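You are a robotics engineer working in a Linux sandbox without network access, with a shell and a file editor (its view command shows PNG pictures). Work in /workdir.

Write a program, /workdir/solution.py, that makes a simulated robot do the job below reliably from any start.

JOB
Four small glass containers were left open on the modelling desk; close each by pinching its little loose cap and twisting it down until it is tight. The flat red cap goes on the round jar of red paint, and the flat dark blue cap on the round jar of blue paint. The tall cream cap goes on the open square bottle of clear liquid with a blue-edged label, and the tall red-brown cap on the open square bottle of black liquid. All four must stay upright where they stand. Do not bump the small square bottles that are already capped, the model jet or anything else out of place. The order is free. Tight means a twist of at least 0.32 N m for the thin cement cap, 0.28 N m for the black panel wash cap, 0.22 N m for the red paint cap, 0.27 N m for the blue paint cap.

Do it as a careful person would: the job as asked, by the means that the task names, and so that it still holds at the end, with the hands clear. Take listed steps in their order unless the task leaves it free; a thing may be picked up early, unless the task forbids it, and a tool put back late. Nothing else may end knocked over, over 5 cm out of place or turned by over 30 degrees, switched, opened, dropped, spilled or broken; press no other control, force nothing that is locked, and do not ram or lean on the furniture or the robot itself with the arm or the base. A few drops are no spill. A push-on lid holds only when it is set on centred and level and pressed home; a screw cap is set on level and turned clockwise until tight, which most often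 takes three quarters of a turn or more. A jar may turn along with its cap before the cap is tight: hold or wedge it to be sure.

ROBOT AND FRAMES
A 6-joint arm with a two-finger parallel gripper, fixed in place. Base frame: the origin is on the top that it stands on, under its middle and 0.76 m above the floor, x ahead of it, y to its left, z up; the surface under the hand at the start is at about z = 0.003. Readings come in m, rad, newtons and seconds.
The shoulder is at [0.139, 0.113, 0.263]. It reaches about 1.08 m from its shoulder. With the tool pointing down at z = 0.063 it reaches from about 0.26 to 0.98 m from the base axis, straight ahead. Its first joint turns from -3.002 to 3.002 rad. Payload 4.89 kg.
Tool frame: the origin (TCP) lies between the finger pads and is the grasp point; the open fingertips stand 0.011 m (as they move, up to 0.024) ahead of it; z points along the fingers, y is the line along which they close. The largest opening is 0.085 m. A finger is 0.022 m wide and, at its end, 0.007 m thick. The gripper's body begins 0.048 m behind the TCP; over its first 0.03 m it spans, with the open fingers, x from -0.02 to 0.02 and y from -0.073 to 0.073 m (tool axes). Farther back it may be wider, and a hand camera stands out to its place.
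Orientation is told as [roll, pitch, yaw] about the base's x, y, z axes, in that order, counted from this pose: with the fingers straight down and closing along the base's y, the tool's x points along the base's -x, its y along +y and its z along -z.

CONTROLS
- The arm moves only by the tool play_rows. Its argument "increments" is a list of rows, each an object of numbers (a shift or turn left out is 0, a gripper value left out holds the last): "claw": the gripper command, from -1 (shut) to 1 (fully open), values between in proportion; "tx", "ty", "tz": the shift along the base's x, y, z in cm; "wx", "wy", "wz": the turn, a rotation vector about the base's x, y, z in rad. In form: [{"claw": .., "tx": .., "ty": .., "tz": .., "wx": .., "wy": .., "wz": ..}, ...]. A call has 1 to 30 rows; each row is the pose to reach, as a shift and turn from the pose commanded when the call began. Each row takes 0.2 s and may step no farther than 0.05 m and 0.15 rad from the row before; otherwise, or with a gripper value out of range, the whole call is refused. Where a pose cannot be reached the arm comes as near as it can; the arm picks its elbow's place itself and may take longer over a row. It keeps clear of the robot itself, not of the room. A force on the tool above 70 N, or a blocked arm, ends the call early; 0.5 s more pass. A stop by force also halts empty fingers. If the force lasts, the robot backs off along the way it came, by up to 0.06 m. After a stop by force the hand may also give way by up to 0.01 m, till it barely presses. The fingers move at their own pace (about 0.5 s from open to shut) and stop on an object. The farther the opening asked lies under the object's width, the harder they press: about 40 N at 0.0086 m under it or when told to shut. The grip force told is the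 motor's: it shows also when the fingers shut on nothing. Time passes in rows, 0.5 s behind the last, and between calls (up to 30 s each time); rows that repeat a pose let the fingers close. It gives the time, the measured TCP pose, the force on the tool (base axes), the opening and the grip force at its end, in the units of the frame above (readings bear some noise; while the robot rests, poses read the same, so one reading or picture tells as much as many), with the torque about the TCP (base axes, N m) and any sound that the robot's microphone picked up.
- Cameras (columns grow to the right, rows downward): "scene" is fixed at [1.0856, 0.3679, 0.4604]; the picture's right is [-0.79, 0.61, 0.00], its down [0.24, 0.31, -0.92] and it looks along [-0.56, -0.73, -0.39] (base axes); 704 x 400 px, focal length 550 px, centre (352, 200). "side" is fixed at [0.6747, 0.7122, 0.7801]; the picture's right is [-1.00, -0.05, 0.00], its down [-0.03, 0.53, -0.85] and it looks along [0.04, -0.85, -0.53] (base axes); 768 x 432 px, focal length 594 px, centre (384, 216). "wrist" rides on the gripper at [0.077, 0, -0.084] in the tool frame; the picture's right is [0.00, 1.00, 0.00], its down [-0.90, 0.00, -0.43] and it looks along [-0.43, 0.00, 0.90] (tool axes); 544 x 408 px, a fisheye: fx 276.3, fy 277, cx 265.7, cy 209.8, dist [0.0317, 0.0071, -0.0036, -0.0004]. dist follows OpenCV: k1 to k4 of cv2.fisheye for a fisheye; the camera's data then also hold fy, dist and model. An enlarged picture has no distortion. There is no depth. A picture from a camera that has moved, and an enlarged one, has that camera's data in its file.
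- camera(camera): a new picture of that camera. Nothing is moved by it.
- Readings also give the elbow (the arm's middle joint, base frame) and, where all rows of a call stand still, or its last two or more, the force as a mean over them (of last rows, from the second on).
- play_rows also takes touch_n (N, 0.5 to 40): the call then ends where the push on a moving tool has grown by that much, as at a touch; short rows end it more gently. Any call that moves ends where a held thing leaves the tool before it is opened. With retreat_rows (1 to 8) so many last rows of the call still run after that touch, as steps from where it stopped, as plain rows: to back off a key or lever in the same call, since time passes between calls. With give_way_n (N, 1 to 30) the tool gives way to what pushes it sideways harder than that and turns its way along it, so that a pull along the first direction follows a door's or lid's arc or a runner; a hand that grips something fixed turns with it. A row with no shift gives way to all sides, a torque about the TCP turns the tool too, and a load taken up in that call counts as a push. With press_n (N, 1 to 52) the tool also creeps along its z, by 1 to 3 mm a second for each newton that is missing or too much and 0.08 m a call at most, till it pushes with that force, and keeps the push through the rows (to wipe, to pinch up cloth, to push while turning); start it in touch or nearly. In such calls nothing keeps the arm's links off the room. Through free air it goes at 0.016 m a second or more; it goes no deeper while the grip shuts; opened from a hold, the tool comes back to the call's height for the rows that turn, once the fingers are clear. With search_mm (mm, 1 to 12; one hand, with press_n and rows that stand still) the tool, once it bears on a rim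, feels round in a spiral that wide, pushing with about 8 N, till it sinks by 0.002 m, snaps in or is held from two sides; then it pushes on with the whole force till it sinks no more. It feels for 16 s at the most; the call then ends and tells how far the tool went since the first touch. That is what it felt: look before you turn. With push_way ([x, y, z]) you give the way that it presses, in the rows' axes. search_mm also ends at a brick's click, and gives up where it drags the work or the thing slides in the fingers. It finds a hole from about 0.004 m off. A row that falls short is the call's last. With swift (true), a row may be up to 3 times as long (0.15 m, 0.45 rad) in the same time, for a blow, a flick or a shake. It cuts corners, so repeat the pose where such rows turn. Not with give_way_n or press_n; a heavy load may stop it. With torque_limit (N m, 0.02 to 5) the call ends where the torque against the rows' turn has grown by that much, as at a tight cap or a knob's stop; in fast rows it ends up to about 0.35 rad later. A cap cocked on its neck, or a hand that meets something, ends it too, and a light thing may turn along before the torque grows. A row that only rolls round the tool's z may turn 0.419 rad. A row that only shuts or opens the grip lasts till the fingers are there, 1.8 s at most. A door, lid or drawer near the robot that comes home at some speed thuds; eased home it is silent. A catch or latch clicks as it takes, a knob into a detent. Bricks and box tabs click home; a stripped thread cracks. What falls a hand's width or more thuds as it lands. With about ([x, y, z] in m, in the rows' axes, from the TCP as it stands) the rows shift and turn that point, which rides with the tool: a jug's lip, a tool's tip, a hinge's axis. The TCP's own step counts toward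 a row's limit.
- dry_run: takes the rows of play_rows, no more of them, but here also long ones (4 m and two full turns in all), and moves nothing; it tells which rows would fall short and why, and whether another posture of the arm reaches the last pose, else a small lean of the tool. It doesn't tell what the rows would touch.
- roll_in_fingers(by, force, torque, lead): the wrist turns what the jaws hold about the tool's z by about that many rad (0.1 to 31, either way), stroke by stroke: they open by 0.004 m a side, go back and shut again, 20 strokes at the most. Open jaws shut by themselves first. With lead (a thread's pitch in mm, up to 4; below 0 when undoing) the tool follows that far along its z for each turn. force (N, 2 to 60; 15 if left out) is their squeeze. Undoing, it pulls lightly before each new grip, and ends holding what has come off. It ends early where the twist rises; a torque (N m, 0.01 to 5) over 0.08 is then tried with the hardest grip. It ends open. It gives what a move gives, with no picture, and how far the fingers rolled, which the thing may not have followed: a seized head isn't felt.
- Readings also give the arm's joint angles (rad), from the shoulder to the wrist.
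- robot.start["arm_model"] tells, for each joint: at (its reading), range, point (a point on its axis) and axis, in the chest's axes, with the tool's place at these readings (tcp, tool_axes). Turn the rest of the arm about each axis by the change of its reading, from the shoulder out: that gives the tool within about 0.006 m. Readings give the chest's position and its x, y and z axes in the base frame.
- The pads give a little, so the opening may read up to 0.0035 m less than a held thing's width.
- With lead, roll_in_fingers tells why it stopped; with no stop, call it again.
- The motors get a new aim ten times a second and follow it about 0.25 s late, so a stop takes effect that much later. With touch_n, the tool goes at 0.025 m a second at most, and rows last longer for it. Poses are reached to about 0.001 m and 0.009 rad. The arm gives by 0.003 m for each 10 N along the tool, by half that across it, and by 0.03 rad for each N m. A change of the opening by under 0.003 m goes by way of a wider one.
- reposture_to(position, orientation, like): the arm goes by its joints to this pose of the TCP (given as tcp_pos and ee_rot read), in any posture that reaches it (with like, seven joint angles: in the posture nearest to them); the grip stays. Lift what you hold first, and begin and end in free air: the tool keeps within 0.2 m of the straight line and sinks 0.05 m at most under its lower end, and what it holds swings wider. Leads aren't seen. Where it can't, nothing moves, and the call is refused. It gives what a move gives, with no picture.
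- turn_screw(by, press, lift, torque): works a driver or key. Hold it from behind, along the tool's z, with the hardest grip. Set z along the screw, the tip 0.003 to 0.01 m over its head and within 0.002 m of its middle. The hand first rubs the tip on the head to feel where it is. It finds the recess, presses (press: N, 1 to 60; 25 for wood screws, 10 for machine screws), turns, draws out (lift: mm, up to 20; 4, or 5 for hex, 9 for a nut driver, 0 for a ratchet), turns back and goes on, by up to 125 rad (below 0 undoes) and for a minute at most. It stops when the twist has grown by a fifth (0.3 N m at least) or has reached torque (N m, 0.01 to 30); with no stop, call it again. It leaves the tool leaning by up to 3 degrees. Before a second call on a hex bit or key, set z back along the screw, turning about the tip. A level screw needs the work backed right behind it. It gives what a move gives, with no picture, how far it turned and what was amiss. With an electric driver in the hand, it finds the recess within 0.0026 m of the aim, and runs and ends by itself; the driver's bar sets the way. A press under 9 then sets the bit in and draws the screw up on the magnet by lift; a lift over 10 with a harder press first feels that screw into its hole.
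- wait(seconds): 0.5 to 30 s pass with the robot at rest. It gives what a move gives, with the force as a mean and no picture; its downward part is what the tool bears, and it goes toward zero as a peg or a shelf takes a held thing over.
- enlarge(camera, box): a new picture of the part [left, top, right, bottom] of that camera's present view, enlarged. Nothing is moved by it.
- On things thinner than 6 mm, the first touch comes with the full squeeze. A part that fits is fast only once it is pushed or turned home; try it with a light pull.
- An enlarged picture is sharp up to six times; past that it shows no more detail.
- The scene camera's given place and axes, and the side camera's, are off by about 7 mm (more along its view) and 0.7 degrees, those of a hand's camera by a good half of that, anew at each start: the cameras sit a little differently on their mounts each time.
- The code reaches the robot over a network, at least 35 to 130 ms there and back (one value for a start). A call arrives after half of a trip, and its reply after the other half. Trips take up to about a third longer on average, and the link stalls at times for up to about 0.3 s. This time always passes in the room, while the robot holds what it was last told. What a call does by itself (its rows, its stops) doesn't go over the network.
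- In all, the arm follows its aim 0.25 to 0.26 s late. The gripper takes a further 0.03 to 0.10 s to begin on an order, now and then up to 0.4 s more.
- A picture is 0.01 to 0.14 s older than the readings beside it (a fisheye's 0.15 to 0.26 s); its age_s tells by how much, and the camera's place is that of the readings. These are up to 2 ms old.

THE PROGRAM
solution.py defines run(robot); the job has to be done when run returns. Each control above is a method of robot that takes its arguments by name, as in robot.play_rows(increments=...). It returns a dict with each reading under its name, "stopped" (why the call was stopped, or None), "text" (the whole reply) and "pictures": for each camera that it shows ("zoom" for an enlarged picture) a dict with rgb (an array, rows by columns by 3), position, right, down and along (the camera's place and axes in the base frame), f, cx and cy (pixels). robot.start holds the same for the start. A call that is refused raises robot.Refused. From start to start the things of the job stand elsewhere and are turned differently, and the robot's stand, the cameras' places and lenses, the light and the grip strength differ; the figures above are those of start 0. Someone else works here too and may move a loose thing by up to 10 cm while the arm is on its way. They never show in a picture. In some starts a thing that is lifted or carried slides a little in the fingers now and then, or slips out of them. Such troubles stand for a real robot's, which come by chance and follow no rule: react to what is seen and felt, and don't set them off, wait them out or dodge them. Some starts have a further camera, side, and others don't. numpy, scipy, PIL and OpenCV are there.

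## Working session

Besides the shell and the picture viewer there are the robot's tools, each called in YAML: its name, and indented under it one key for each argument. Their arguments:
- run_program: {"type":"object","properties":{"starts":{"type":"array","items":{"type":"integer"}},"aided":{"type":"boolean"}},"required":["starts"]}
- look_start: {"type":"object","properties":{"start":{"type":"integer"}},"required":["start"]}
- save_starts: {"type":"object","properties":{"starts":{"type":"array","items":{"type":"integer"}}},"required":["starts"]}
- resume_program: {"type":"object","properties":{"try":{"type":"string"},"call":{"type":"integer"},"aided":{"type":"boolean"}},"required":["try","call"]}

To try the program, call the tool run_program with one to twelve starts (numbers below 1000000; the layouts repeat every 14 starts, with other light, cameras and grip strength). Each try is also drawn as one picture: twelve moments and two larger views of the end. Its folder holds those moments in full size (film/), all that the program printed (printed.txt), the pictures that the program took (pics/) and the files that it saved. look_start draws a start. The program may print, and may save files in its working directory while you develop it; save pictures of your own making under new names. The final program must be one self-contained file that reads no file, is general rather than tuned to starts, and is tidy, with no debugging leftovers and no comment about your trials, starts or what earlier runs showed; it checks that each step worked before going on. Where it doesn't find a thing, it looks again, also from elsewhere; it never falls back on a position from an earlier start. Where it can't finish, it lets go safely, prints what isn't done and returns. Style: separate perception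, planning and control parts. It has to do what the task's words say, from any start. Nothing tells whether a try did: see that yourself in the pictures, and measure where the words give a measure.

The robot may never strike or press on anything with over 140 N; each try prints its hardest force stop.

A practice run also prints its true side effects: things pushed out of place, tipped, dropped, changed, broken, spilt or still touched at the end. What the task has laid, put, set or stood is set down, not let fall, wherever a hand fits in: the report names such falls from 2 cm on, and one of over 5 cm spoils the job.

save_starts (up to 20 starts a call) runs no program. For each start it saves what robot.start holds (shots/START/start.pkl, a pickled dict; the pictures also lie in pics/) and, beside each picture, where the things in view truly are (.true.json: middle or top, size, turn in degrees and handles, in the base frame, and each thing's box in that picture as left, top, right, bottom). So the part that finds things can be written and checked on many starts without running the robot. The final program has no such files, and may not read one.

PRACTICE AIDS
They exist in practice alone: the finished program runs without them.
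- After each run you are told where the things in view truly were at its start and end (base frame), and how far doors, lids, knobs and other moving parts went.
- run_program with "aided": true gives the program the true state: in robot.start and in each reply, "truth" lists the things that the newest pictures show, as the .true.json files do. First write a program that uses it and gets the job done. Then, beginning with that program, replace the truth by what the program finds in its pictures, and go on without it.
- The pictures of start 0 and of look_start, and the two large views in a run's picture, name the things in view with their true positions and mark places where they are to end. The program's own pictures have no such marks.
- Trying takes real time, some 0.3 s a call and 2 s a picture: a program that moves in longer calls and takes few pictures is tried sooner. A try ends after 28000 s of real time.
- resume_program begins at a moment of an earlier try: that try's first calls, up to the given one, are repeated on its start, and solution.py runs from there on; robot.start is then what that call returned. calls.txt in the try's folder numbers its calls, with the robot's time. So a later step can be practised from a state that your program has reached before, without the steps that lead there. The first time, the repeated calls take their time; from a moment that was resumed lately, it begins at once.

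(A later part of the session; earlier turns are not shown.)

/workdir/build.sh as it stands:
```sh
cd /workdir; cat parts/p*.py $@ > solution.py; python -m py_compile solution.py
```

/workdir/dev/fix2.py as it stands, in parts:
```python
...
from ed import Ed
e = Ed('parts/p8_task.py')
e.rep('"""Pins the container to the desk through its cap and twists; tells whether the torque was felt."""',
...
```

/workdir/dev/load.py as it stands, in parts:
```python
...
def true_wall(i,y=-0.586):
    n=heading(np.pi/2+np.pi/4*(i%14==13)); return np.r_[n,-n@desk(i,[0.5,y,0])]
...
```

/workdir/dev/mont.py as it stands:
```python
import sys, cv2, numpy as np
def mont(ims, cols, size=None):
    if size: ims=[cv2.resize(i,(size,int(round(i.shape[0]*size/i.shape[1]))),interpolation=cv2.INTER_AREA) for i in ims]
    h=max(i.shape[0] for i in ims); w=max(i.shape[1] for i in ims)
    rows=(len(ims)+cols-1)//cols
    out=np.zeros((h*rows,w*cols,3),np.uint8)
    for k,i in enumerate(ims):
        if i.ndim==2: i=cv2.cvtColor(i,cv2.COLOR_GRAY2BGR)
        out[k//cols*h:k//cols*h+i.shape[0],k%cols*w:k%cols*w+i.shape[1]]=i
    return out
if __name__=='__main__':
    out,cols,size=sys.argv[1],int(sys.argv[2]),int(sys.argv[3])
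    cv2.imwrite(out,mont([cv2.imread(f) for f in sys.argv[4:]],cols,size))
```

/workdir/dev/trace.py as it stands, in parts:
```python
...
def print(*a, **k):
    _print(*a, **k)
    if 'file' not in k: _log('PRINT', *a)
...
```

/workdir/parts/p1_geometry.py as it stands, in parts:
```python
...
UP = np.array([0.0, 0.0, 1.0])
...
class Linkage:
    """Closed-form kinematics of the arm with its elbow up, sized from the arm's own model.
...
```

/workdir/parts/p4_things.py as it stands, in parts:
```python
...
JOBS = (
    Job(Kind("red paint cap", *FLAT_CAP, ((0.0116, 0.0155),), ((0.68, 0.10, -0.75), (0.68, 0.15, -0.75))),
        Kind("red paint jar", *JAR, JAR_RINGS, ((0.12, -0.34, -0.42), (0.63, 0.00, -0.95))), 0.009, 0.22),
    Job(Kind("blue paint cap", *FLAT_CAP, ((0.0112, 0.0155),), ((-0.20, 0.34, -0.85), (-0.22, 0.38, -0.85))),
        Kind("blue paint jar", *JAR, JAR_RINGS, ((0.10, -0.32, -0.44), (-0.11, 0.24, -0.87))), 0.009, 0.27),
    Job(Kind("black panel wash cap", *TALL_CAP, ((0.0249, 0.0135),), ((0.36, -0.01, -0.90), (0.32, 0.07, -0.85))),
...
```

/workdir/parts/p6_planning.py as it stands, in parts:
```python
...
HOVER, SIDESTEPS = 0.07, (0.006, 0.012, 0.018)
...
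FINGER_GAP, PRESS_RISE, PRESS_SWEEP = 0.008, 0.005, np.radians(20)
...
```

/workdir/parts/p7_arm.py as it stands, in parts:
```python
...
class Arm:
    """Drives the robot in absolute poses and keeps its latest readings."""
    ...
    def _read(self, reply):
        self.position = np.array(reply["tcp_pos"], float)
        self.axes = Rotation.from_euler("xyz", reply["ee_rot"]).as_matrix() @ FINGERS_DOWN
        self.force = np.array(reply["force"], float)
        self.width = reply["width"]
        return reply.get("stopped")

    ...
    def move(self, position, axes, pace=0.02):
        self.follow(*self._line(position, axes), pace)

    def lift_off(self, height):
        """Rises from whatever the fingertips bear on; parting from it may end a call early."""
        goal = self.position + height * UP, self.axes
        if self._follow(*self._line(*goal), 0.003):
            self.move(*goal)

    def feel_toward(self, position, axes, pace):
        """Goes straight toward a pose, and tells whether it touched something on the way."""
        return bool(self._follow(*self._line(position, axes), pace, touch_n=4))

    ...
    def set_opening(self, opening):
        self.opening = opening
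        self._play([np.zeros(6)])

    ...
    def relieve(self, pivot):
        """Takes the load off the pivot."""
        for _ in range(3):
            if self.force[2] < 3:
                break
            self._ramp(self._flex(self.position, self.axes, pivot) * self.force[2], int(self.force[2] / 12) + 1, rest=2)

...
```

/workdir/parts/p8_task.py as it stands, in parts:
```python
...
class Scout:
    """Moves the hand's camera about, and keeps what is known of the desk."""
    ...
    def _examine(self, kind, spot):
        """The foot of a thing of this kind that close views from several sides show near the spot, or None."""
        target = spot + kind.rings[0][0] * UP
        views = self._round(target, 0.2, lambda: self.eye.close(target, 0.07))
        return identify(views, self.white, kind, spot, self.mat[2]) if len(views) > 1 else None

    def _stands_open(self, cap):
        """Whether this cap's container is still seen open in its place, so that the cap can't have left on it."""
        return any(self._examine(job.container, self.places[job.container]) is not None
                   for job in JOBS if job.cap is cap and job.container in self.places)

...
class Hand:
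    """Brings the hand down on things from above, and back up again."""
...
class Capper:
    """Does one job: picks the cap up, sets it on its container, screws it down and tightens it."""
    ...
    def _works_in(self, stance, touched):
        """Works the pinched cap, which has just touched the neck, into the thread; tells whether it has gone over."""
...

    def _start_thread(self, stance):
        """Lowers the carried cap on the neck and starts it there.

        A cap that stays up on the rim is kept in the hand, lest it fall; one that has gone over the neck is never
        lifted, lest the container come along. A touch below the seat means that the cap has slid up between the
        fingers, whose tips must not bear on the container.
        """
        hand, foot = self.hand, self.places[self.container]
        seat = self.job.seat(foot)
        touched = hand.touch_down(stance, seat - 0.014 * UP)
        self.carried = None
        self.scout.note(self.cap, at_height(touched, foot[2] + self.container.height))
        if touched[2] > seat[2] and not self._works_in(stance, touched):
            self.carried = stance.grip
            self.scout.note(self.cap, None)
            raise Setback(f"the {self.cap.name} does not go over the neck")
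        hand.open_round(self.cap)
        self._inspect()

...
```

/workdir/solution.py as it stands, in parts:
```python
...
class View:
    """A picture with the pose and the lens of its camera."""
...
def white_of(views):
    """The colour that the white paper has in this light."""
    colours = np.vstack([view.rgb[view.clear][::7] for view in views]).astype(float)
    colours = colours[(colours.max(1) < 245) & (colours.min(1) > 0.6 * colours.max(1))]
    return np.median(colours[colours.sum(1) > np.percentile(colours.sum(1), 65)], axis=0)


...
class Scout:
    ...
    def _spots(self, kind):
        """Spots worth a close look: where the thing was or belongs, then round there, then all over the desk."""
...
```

```bash
cd /workdir && grep -n "FINGER_GAP\b.*=\|^HOVER\|HOVER.*=" parts/p*.py | head -4; cat > dev/e64.py <<'E'


def run(robot):
    np.set_printoptions(precision=1, suppress=True, linewidth=200)
    arm = Arm.__new__(Arm); arm.robot = robot; arm.linkage = Linkage(robot.start); arm.opening = 0.0; arm._read(robot.start)
    inner = arm._read
    def tell(r):
        T = {t["name"]: t for t in r.get("truth") or []}
        print([(k, T[k]["centre"], T[k].get("tilt"), T[k].get("yaw")) for k in ("thin cement cap", "thin cement") if k in T], [l for l in r["text"].split("\n") if "sound" in l or "heard" in l or "micro" in l], flush=True)
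    def read(r):
        s = inner(r); print("  tcp", arm.position * 1000, "F", arm.force, "w", arm.width, s, end=" "); tell(r); return s
    arm._read = read
    print(arm.axes.round(3).tolist()); tell(robot.start)
    print("open"); arm.set_opening(0.027 + FINGER_GAP)
    print("lift"); arm.relieve(arm.position); arm.lift_off(0.002)
    print("back"); arm.move(arm.position - HOVER * arm.axes[:, 2], arm.axes)
    tell(robot.camera(camera="wrist"))
    robot.wait(seconds=3); tell(robot.camera(camera="wrist"))
E
sh build.sh dev/e64.py
```

```text
parts/p6_planning.py:111:HOVER, SIDESTEPS = 0.07, (0.006, 0.012, 0.018)
parts/p6_planning.py:113:FINGER_GAP, PRESS_RISE, PRESS_SWEEP = 0.008, 0.005, np.radians(20)
```

resume_program:
  try: "055_start153"
  call: 163
  aided: true

```text
start 153: the program ran to its end; ended at 437 s after 6 calls; force stops 0; side effects: none; picture: runs/058_start153/film.png
truly, at the start (base frame, m): black panel wash middle [0.8, 0.261, 0.028], turned -167.0 degrees; thin cement middle [0.842, 0.203, 0.028], turned -175.0 degrees; red paint jar middle [0.658, 0.091, 0.024], turned -23.0 degrees; blue paint jar middle [0.863, 0.396, 0.024], turned -135.0 degrees; grey panel wash middle [0.728, 0.12, 0.028], turned -105.0 degrees; desk lamp shade middle [0.413, 0.145, 0.283], turned to 0.0 degrees (shut 0.0, open 45.0); desk lamp arm middle [0.429, -0.14, 0.309], turned to 0.0 degrees (shut 0.0, open 75.0); sponge middle [0.286, -0.004, 0.019]; lid middle [0.273, 0.142, 0.009], turned -136.0 degrees; masking marker middle [0.294, 0.191, 0.009], turned -135.0 degrees; sanding block middle [0.382, 0.064, 0.011], turned -45.0 degrees
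truly, at the end (base frame, m): black panel wash middle [0.8, 0.261, 0.028], turned -167.0 degrees; thin cement middle [0.844, 0.202, 0.028], turned -152.0 degrees; red paint jar middle [0.658, 0.091, 0.024], turned -23.0 degrees; blue paint jar middle [0.863, 0.396, 0.024], turned -135.0 degrees; grey panel wash middle [0.728, 0.12, 0.028], turned -105.0 degrees; thin cement cap middle [0.844, 0.202, 0.061], turned -95.0 degrees; grey panel wash cap middle [0.728, 0.12, 0.056], turned -105.0 degrees; starboard wing middle [0.699, 0.277, 0.072], turned 63.0 degrees; quick cement cap middle [0.834, 0.085, 0.053], turned -135.0 degrees; decal softener cap middle [0.926, 0.177, 0.053], turned -135.0 degrees; lacquer thinner cap middle [0.973, 0.229, 0.103], turned -135.0 degrees; quick cement middle [0.834, 0.085, 0.025], turned -135.0 degrees; decal softener middle [0.926, 0.177, 0.025], turned -135.0 degrees; starboard tailplane middle [0.626, 0.207, 0.061], turned to 0.0 degrees (shut 0.0, open 16.0); copper wire middle [0.787, 0.035, 0.061], turned -131.0 degrees; lacquer thinner middle [0.973, 0.229, 0.05], turned -135.0 degrees
truly, parts that move: desk lamp shade turns from 0 (shut) to 45 (open) degrees: 0 at the start, 0 to 0 on the way, 0 at the end; desk lamp arm turns from 0 (shut) to 75 (open) degrees: 0 at the start, 0 to 0 on the way, 0 at the end; starboard tailplane turns from 0 (shut) to 16 (open) degrees: 0 at the start, 0 to 0 on the way, 0 at the end
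[[-0.885, 0.235, 0.402], [0.222, 0.972, -0.079], [-0.41, 0.019, -0.912]]
[('thin cement cap', [0.843, 0.202, 0.062], 1, -95.0), ('thin cement', [0.844, 0.202, 0.029], 1, -152.0)] []
open
  tcp [830.4 204.4  87.4] F [ 0.4  0.4 -0.9] w 0.0348 None [('thin cement cap', [0.844, 0.202, 0.061], 0, -95.0), ('thin cement', [0.844, 0.202, 0.028], 0, -152.0)] []
lift
  tcp [829.9 204.3  89.9] F [-0.1 -0.3  0.4] w 0.0348 None [('thin cement cap', [0.844, 0.202, 0.061], 0, -95.0), ('thin cement', [0.844, 0.202, 0.028], 0, -152.0)] []
back
  tcp [800.6 210.3 153.9] F [-0.3 -0.9  0. ] w 0.0348 None [('thin cement cap', [0.844, 0.202, 0.061], 0, -95.0), ('thin cement', [0.844, 0.202, 0.028], 0, -152.0)] []
[('thin cement cap', [0.844, 0.202, 0.061], 0, -95.0), ('thin cement', [0.844, 0.202, 0.028], 0, -152.0)] []
[('thin cement cap', [0.844, 0.202, 0.061], 0, -95.0), ('thin cement', [0.844, 0.202, 0.028], 0, -152.0)] []
```

```bash
cd /workdir && cp tmp/final_v5.py solution.py
```

```text
(no output)
```

```bash
cd /workdir && cat > dev/e65.py <<'E'


def run(robot):
    r = robot.start
    print(r["time"], r.get("tcp_pos"), r.get("ee_rot"), r.get("stopped"))
    T = {t["name"]: t for c in ("wrist", "scene") for t in robot.camera(camera=c)["truth"]}
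    print([(k, T[k]["centre"], T[k].get("tilt"), T[k].get("yaw")) for k in ("thin cement cap", "thin cement") if k in T])
E
sh build.sh dev/e65.py; cat runs/055_start153/pics/195_zoom.json | cut -c1-300; echo; grep -n "def plan_route" -A32 parts/p6_planning.py
```

```text
{"position": [0.8625, 0.1752, 0.2771], "right": [-0.8676, -0.4971, 0.001], "down": [-0.4486, 0.7837, 0.4295], "along": [-0.2143, 0.3722, -0.903], "f": 663.0, "cx": 267.9, "cy": 485.8, "age_s": 0.183}

56:def plan_route(obstacles, start, goal):
57-    """Corners of a short route that gives everything a wide berth, or None if there is no free one."""
58-    route = np.array([start, goal])
59-    ends = obstacles.rooms(route)
60-
61-    def keeps(corners, least, most, gain):
62-        """Whether the room stays that of the ends, within these bounds, and grows from a tight end at this rate."""
63-        postures, lengths = along_route(corners, 60)
64-        gone = np.cumsum(lengths)[:, None]
65-        grown = np.minimum(ends[0] + gain * gone, ends[1] + gain * (gone[-1] - gone))
66-        return (obstacles.rooms(postures) > np.minimum(ends.min(0).clip(least, most), grown) - 0.003).all()
67-
68-    def costs(routes):
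69-        postures, lengths = along_route(routes, 14)
70-        lack = np.maximum(WIDE_BERTH - obstacles.rooms(postures), 0) / WIDE_BERTH
71-        return (lengths * (1 + (40 * lack ** 2 + 200 * lack ** 6).sum(-1))).sum(-1)
72-
73-    if keeps(route, WIDE_BERTH / 2, WIDE_BERTH, 0.3):
74-        return route
75-    chance = np.random.default_rng(0)
76-    spread = np.array([0.12, 0.12, 0.06, 0.15, 0.15, 0.6]) * [[0], [0.6], [1], [0.6], [0]]
77-    routes = start + np.array([0, 0.1, 0.5, 0.9, 1])[None, :, None] * (goal - start)
78-    for effort in range(3):
79-        for scale in np.geomspace(1.0, 0.08, 10 + 6 * effort):
80-            parents = routes[chance.integers(len(routes), size=70 * (effort + 1))]
81-            changed = chance.random(parents.shape) < max(scale, 0.4)
82-            routes = np.concatenate([routes, parents + scale * spread * changed * chance.normal(size=parents.shape)])
83-            routes[:, 1:-1, 5] = routes[:, 1:-1, 5].clip(-obstacles.linkage.roll_limit, obstacles.linkage.roll_limit)
84-            routes = routes[np.argsort(costs(routes))[:6]]
85-        if keeps(routes[0], WIDE_BERTH / 2, WIDE_BERTH / 2, 0.15):
86-            break
87-    return routes[0] if keeps(routes[0], -1.0, 0.007, 0.0) else None
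88-
```

resume_program:
  try: "055_start153"
  call: 167
  aided: true

```text
start 153: the program ran to its end; ended at 436 s after 2 calls; force stops 0; side effects: none; picture: runs/059_start153/film.png
truly, at the start (base frame, m): black panel wash middle [0.8, 0.261, 0.028], turned -167.0 degrees; thin cement middle [0.842, 0.203, 0.028], turned -175.0 degrees; red paint jar middle [0.658, 0.091, 0.024], turned -23.0 degrees; blue paint jar middle [0.863, 0.396, 0.024], turned -135.0 degrees; grey panel wash middle [0.728, 0.12, 0.028], turned -105.0 degrees; desk lamp shade middle [0.413, 0.145, 0.283], turned to 0.0 degrees (shut 0.0, open 45.0); desk lamp arm middle [0.429, -0.14, 0.309], turned to 0.0 degrees (shut 0.0, open 75.0); sponge middle [0.286, -0.004, 0.019]; lid middle [0.273, 0.142, 0.009], turned -136.0 degrees; masking marker middle [0.294, 0.191, 0.009], turned -135.0 degrees; sanding block middle [0.382, 0.064, 0.011], turned -45.0 degrees
truly, at the end (base frame, m): black panel wash middle [0.8, 0.261, 0.028], turned -167.0 degrees; thin cement middle [0.844, 0.202, 0.028], turned -152.0 degrees; red paint jar middle [0.658, 0.091, 0.024], turned -23.0 degrees; blue paint jar middle [0.863, 0.396, 0.024], turned -135.0 degrees; grey panel wash middle [0.728, 0.12, 0.028], turned -105.0 degrees; thin cement cap middle [0.844, 0.202, 0.061], turned -95.0 degrees; lacquer thinner cap middle [0.973, 0.229, 0.103], turned -135.0 degrees; decal softener cap middle [0.926, 0.177, 0.053], turned -135.0 degrees; starboard wing middle [0.699, 0.277, 0.072], turned 63.0 degrees; airbrush cleaner cap middle [1.01, 0.266, 0.103], turned -135.0 degrees; starboard wing spar middle [0.664, 0.305, 0.072], turned to 0.0 degrees (shut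 48.0, open 0.0); grey panel wash cap middle [0.728, 0.12, 0.056], turned -105.0 degrees; lacquer thinner middle [0.973, 0.229, 0.05], turned -135.0 degrees; decal softener middle [0.926, 0.177, 0.025], turned -135.0 degrees; quick cement cap middle [0.834, 0.085, 0.053], turned -135.0 degrees; mixing cup middle [0.932, 0.334, 0.028], turned -135.0 degrees
truly, parts that move: desk lamp shade turns from 0 (shut) to 45 (open) degrees: 0 at the start, 0 to 0 on the way, 0 at the end; desk lamp arm turns from 0 (shut) to 75 (open) degrees: 0 at the start, 0 to 0 on the way, 0 at the end; starboard wing spar turns from 48 (shut) to 0 (open) degrees: 0 at the start, 0 to 0 on the way, 0 at the end
436.3 [0.8245, 0.2498, 0.1881] [-0.331, -0.136, 1.22] None
[('thin cement cap', [0.844, 0.202, 0.061], 0, -95.0), ('thin cement', [0.844, 0.202, 0.028], 0, -152.0)]
```

```bash
cd /workdir && cp tmp/final_v5.py solution.py
```

```text
(no output)
```

```bash
cd /workdir && python - <<'E'
p='parts/p8_task.py'; s=open(p).read()
def rep(a,b):
    global s
    assert s.count(a)==1,a
    s=s.replace(a,b)
rep('''    def _start_thread(self, stance):
''','''    def _comes_away(self):
        """Eases the pinched cap up and aside; tells whether the container is seen to stay, or else goes back."""
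        arm, position, axes = self.arm, self.arm.position, self.arm.axes
        before = self.scout.glance(self.container, 0.012)
        if before is None:
            return False
        arm.lift_off(0.006)
        raised = arm.position
        arm.move(raised + 0.004 * axes[:, 1], axes)
        after = self.scout.glance(self.container, 0.012)
        arm.move(raised, axes)
        if after is not None and np.linalg.norm(after - before) < 0.002:
            return True
        arm.feel_toward(position, axes, 0.0015)
        return False

    def _start_thread(self, stance):
''')
rep("not self._works_in(stance, touched):","not self._works_in(stance, touched) and self._comes_away():")
open(p,'w').write(s)
E
cat > dev/e66.py <<'E'


class _Restarted:
    def __init__(self, robot, start): self._robot, self.start, self.Refused = robot, start, robot.Refused
    def __getattr__(self, name): return getattr(self._robot, name)


def run(robot):
    np.set_printoptions(precision=1, suppress=True, linewidth=200)
    start = dict(robot.start); start["pictures"] = {"wrist": robot.camera(camera="wrist")["pictures"]["wrist"]}
    scout = Scout(Arm(_Restarted(robot, start))); arm = scout.arm; arm.opening = 0.0; capper = Capper(Hand(scout), JOBS[3])
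    scout.places[JOBS[3].container] = np.array([0.842, 0.203, 0.003])
    def show(tag):
        T = {t["name"]: t for t in robot.camera(camera="wrist")["truth"]}
        print(tag, [(k, T[k]["centre"], T[k].get("tilt")) for k in ("thin cement cap", "thin cement") if k in T], flush=True)
    inner = scout.glance
    def glance(*a):
        r = inner(*a); print("glance", None if r is None else r * 1000); return r
    scout.glance = glance
    if arm.position[2] > 0.095:
        arm.move(arm.position + [0, 0.002, 0], arm.axes)
        arm.feel_toward(arm.position - 0.035 * UP, arm.axes, 0.0015)
    show("before"); print("comes away", capper._comes_away()); show("after")
E
sh build.sh dev/e66.py
```

```text
(no output)
```

resume_program:
  try: "055_start153"
  call: 163
  aided: true

```text
start 153: the program ran to its end; ended at 435 s after 9 calls; force stops 0; side effects: thin cement/cap is still touched; picture: runs/060_start153/film.png
truly, at the start (base frame, m): black panel wash middle [0.8, 0.261, 0.028], turned -167.0 degrees; thin cement middle [0.842, 0.203, 0.028], turned -175.0 degrees; red paint jar middle [0.658, 0.091, 0.024], turned -23.0 degrees; blue paint jar middle [0.863, 0.396, 0.024], turned -135.0 degrees; grey panel wash middle [0.728, 0.12, 0.028], turned -105.0 degrees; desk lamp shade middle [0.413, 0.145, 0.283], turned to 0.0 degrees (shut 0.0, open 45.0); desk lamp arm middle [0.429, -0.14, 0.309], turned to 0.0 degrees (shut 0.0, open 75.0); sponge middle [0.286, -0.004, 0.019]; lid middle [0.273, 0.142, 0.009], turned -136.0 degrees; masking marker middle [0.294, 0.191, 0.009], turned -135.0 degrees; sanding block middle [0.382, 0.064, 0.011], turned -45.0 degrees
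truly, at the end (base frame, m): black panel wash middle [0.8, 0.261, 0.028], turned -167.0 degrees; thin cement middle [0.844, 0.202, 0.029], turned -152.0 degrees; red paint jar middle [0.658, 0.091, 0.024], turned -23.0 degrees; blue paint jar middle [0.863, 0.396, 0.024], turned -135.0 degrees; grey panel wash middle [0.728, 0.12, 0.028], turned -105.0 degrees; thin cement cap middle [0.844, 0.202, 0.062], turned -95.0 degrees; decal softener cap middle [0.926, 0.177, 0.053], turned -135.0 degrees; decal softener middle [0.926, 0.177, 0.025], turned -135.0 degrees; quick cement cap middle [0.834, 0.085, 0.053], turned -135.0 degrees; grey panel wash cap middle [0.728, 0.12, 0.056], turned -105.0 degrees; quick cement middle [0.834, 0.085, 0.025], turned -135.0 degrees; lacquer thinner cap middle [0.973, 0.229, 0.103], turned -135.0 degrees; lacquer thinner middle [0.973, 0.229, 0.05], turned -135.0 degrees; starboard wing middle [0.699, 0.277, 0.072], turned 63.0 degrees; mixing cup middle [0.932, 0.334, 0.028], turned -135.0 degrees; copper wire middle [0.787, 0.035, 0.061], turned -131.0 degrees
truly, parts that move: desk lamp shade turns from 0 (shut) to 45 (open) degrees: 0 at the start, 0 to 0 on the way, 0 at the end; desk lamp arm turns from 0 (shut) to 75 (open) degrees: 0 at the start, 0 to 0 on the way, 0 at the end
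before [('thin cement cap', [0.843, 0.202, 0.062], 1), ('thin cement', [0.844, 0.202, 0.029], 1)]
glance [848.5 199.4   3. ]
glance [853.4 201.1   3. ]
comes away False
after [('thin cement cap', [0.844, 0.202, 0.062], 1), ('thin cement', [0.844, 0.202, 0.029], 1)]
```

resume_program:
  try: "055_start153"
  call: 139
  aided: true

```text
start 153: the program ran to its end; ended at 369 s after 10 calls; force stops 0; side effects: thin cement/cap is still touched; picture: runs/061_start153/film.png
truly, at the start (base frame, m): black panel wash middle [0.8, 0.261, 0.028], turned -167.0 degrees; thin cement middle [0.842, 0.203, 0.028], turned -175.0 degrees; red paint jar middle [0.658, 0.091, 0.024], turned -23.0 degrees; blue paint jar middle [0.863, 0.396, 0.024], turned -135.0 degrees; grey panel wash middle [0.728, 0.12, 0.028], turned -105.0 degrees; desk lamp shade middle [0.413, 0.145, 0.283], turned to 0.0 degrees (shut 0.0, open 45.0); desk lamp arm middle [0.429, -0.14, 0.309], turned to 0.0 degrees (shut 0.0, open 75.0); sponge middle [0.286, -0.004, 0.019]; lid middle [0.273, 0.142, 0.009], turned -136.0 degrees; masking marker middle [0.294, 0.191, 0.009], turned -135.0 degrees; sanding block middle [0.382, 0.064, 0.011], turned -45.0 degrees
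truly, at the end (base frame, m): black panel wash middle [0.8, 0.261, 0.028], turned -167.0 degrees; thin cement middle [0.842, 0.203, 0.028], turned -175.0 degrees; red paint jar middle [0.658, 0.091, 0.024], turned -23.0 degrees; blue paint jar middle [0.863, 0.396, 0.024], turned -135.0 degrees; grey panel wash middle [0.728, 0.12, 0.028], turned -105.0 degrees; thin cement cap middle [0.842, 0.207, 0.073], turned -42.0 degrees; decal softener cap middle [0.926, 0.177, 0.053], turned -135.0 degrees; quick cement cap middle [0.834, 0.085, 0.053], turned -135.0 degrees; decal softener middle [0.926, 0.177, 0.025], turned -135.0 degrees; grey panel wash cap middle [0.728, 0.12, 0.056], turned -105.0 degrees; quick cement middle [0.834, 0.085, 0.025], turned -135.0 degrees; lacquer thinner cap middle [0.973, 0.229, 0.103], turned -135.0 degrees; lacquer thinner middle [0.973, 0.229, 0.05], turned -135.0 degrees; starboard wing middle [0.699, 0.277, 0.072], turned 63.0 degrees; copper wire middle [0.787, 0.035, 0.061], turned -131.0 degrees; portion cup middle [0.789, 0.037, 0.044], turned -135.0 degrees
truly, parts that move: desk lamp shade turns from 0 (shut) to 45 (open) degrees: 0 at the start, 0 to 0 on the way, 0 at the end; desk lamp arm turns from 0 (shut) to 75 (open) degrees: 0 at the start, 0 to 0 on the way, 0 at the end
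before [('thin cement cap', [0.843, 0.207, 0.066], 0), ('thin cement', [0.842, 0.203, 0.028], 0)]
glance [848.4 205.6   3. ]
glance [847.9 205.3   3. ]
comes away True
after [('thin cement cap', [0.842, 0.207, 0.073], 0), ('thin cement', [0.842, 0.203, 0.028], 0)]
```

```bash
cd /workdir && cp tmp/final_v5.py solution.py; cat dev/mock.py | cut -c1-220 | head -70
```

```text
import sys; sys.path.insert(0,'/workdir/dev')
from load import *
class Refused(Exception): pass
class Fake:
    Refused=Refused
    def __init__(s,n,faults):
        s.start=start_of(n); s.p=np.array(s.start['tcp_pos']); s.R=axes_of(s.start['ee_rot']); s.w=0.085
        T=truth(n); T.update({k:dict(centre=desk(n,[x,y,0]),foot_top_z=[z]) for k,x,y,z in(('red paint cap',.8,-.04,.005),('blue paint cap',.85,-.22,.005),('black panel wash cap',.87,-.12,.005),('thin cement cap',.711,-.
        for j in JOBS:
            for k in (j.cap,j.container): s.at[k]=at_height(T[k.name]['centre'],T[k.name]['foot_top_z'][0])
        s.ang={j:0.0 for j in JOBS}; s.held=None; s.faults=faults; s.n=0; s.tight={j:0 for j in JOBS}
    def fault(s,name):
        if s.faults.get(name,0)>0: s.faults[name]-=1; print('   FAULT',name); return True
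    def over(s,j): return np.linalg.norm((s.at[j.cap]-s.at[j.container])[:2])<0.006
    def pen(s):
        if s.held:
            j,h=s.held; f=s.p+s.R@h; s.at[j.cap]=f.copy()
            floor=j.seat(s.at[j.container])[2]+0.004*(1-min(s.ang[j],6)/6) if s.over(j) else 0.004
            s.at[j.cap][2]=max(f[2],floor); return max(floor-f[2],0),j
        if s.w<0.005:
            tip=s.p+s.R@(tip_ahead(0)*UP)
            for j in JOBS:
                if np.linalg.norm((tip-s.at[j.cap])[:2])<0.02: return max(s.at[j.cap][2]+j.cap.height-tip[2],0),j
        return 0,None
    def play_rows(s,increments,touch_n=None,torque_limit=None,**o):
        s.n+=1; assert 1<=len(increments)<=30,len(increments)
        p0,R0=s.p.copy(),s.R.copy(); last=np.zeros(6); stop=None; rows=[]
        for r in increments:
            v=np.array([r[k] for k in('tx','ty','tz','wx','wy','wz')])*[.01,.01,.01,1,1,1]; rows.append(v)
            assert np.linalg.norm((v-last)[:3])<=0.05 and np.linalg.norm((v-last)[3:])<=0.15,(v,last); last=v
        w=(increments[0]['claw']+1)/2*0.085
        if s.held and w>2*s.held[0].cap.radius:
            j=s.held[0]; s.held=None
            if not s.over(j): s.at[j.cap][2]=0.004
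        if not s.held:
            was=s.w; s.w=w
            for j in JOBS:
                h=s.R.T@(s.at[j.cap]-s.p)
                if w<2*j.cap.radius<was and np.linalg.norm(h[:2])<0.02 and 0<h[2]<0.045 and not s.fault('miss'): s.held=j,h; s.w=2*j.cap.radius
        last=np.zeros(6)
        for v in rows:
            s.p,s.R=p0+v[:3],turn(v[3:])@R0
            pen,j=s.pen()
            if s.held and pen==0 and s.at[j.cap][2]>0.08 and s.fault('slip'):
                s.at[j.cap][2]=0.004; s.held=None; s.w=0; stop='held thing left'; break
            if touch_n and pen>0: stop='touch'
            if pen>0.03 and s.fault('force'): stop='force'
            if torque_limit and pen>0:
                s.ang[j]+=last[5]-v[5]
                if v[5]<0 and s.ang[j]<0.3 and s.fault('stall'): stop='torque'; s.ang[j]=0
                if s.ang[j]>6:
                    s.ang[j]=6
                    if s.held or not s.fault('spin'): stop='torque'; s.tight[j]=max(s.tight[j],torque_limit)
            last=v
            if stop: s.p=s.p+pen*UP; break
        pen,_=s.pen()
        return dict(tcp_pos=s.p+pen*UP,ee_rot=Rotation.from_matrix(s.R@FINGERS_DOWN).as_euler('xyz'),force=[0,0,pen/0.55e-3],width=s.w,stopped=stop)
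def go(n,faults):
    f=Fake(n,faults)
    def survey(s):
        s.lamp=true_lamp(n); s.wall=true_wall(n); s.mat=desk(n,[0.7,-0.2,0.004]); s.cloud=np.load([c for c in sorted(glob.glob('/workdir/runs/02[3-9]_start*/cloud.npy')) if int(c.split('start')[1].split('/')[0])%14==n%14
    def locate(s,k):
        if f.fault('lost'): s.note(k,None); raise Setback('lost')
        s.face(f.at[k],0.2,0.0,0.0,0.02); s._vacate(k,f.at[k]); s.note(k,f.at[k].copy()); return s.places[k]
    def glance(s,k,within):
        if k.shoulder>0.03 and f.fault('move'): f.at[k]=f.at[k]+[0.004,0,0]
        return f.at[k].copy() if np.linalg.norm(f.at[k]-s.places[k])<within else None
    Scout.survey=Scout.survey_again=survey; Scout.locate=locate; Scout.glance=glance
    Arm._flex=lambda s,p,a,pv: np.r_[0,0,0.55e-3,0,0,0]
    run(f); print('calls',f.n,'tight',[round(v,3) for v in f.tight.values()],'held',f.held, 'z',f.p[2].round(3))
```

```bash
cd /workdir && sh build.sh && python dev/lint.py | tail -2 && cat > dev/t59.py <<'E'
import sys; sys.path.insert(0,'/workdir/dev')
from load import *
def V(n):
    f=glob.glob(f'/workdir/runs/055_start153/pics/{n}_*.json')[0]; p=json.load(open(f)); p['rgb']=cv2.imread(f[:-5]+'.png')[...,::-1].copy(); return View(p)
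wide=[V(f.split('/')[-1][:3]) for f in sorted(glob.glob('/workdir/runs/055_start153/pics/20[1-7]_wrist.json'))]
close=[V(n) for n in (195,198,200)]
s=Scout.__new__(Scout); job=JOBS[3]; s.white=white_of(wide); s.mat=np.array([0.6,0.37,0.004]); s.wall=true_wall(13); s.cloud=np.zeros((0,4))
s.places={job.container:np.array([0.842,0.203,0.003]),job.cap:np.array([0.843,0.204,0.053])}
s._round=lambda t,d,take: close if d==0.2 else wide; s._raster=lambda *a: wide; s.eye=type('E',(),dict(wide=None))
print(len(wide),'container seen',s._examine(job.container,s.places[job.container]),'stands open',s._stands_open(job.cap))
print('spots now',[x.round(3).tolist() for x in s._spots(job.cap)])
s._stands_open=lambda c: False
print('without the check',[x.round(3).tolist() for x in s._spots(job.cap)])
E
OMP_NUM_THREADS=1 timeout 100 python dev/t59.py 2>&1 | tail -5 | cut -c1-400; cp solution.py tmp/final_v6.py; diff tmp/final_v5.py solution.py | grep '^>' | cut -c1-130
```

```text
lines 1802 over 120: 0 max 120
3 container seen [0.84715831 0.20429429 0.00743895] stands open True
spots now [[0.843, 0.204, 0.053], [0.831, 0.079, 0.004], [0.925, 0.177, 0.004], [0.849, 0.201, 0.004], [1.012, 0.03, 0.004], [0.831, 0.08, 0.004], [0.864, 0.398, 0.004], [0.926, 0.176, 0.004], [1.013, 0.029, 0.004]]
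without the check [[0.843, 0.204, 0.053], [0.92, 0.179, 0.053], [0.834, 0.092, 0.053], [0.992, 0.162, 0.053], [0.778, 0.058, 0.053], [0.831, 0.079, 0.004], [0.925, 0.177, 0.004], [0.849, 0.201, 0.004], [1.012, 0.03, 0.004], [0.831, 0.08, 0.004], [0.864, 0.398, 0.004], [0.926, 0.176, 0.004], [1.013, 0.029, 0.004]]
>         return (belongs_to(self.cloud, kind, foot) & (self.cloud[:, 2] > self.mat[2] + 0.025)).sum() < 20
> 
>     def _examine(self, kind, spot):
>         """The foot of a thing of this kind that close views from several sides show near the spot, or None."""
>         target = spot + kind.rings[0][0] * UP
>         views = self._round(target, 0.2, lambda: self.eye.close(target, 0.07))
>         return identify(views, self.white, kind, spot, self.mat[2]) if len(views) > 1 else None
> 
>     def _stands_open(self, cap):
>         """Whether this cap's container is still seen open in its place, so that the cap can't have left on it."""
>         return any(self._examine(job.container, self.places[job.container]) is not None
>                    for job in JOBS if job.cap is cap and job.container in self.places)
>             if last[2] > below[2] + 0.02 and not self._stands_open(kind):
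>             foot = self._examine(kind, spot)
>     def _works_in(self, stance, touched):
>         """Works the pinched cap, which has just touched the neck, into the thread; tells whether it has gone over."""
>         sunk = max(touched[2] - 0.0028, rim - 0.0022)
>         if hand.held_point(stance.grip)[2] > sunk:
>         if self._engages(stance):
>             return True
>         arm.feel_for_hole()
>         return self._engages(stance) or hand.held_point(stance.grip)[2] < sunk
> 
>     def _comes_away(self):
>         """Eases the pinched cap up and aside; tells whether the container is seen to stay, or else goes back."""
>         arm, position, axes = self.arm, self.arm.position, self.arm.axes
>         before = self.scout.glance(self.container, 0.012)
>         if before is None:
>             return False
>         arm.lift_off(0.006)
>         raised = arm.position
>         arm.move(raised + 0.004 * axes[:, 1], axes)
>         after = self.scout.glance(self.container, 0.012)
>         arm.move(raised, axes)
>         if after is not None and np.linalg.norm(after - before) < 0.002:
>             return True
>         arm.feel_toward(position, axes, 0.0015)
>         return False
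>         A cap that stays up on the rim is kept in the hand, lest it fall; one that has gone over the neck is never
>         lifted, lest the container come along. A touch below the seat means that the cap has slid up between the
>         fingers, whose tips must not bear on the container.
>         if touched[2] > seat[2] and not self._works_in(stance, touched) and self._comes_away():
>             self.carried = stance.grip
>             self.scout.note(self.cap, None)
>             raise Setback(f"the {self.cap.name} does not go over the neck")
```

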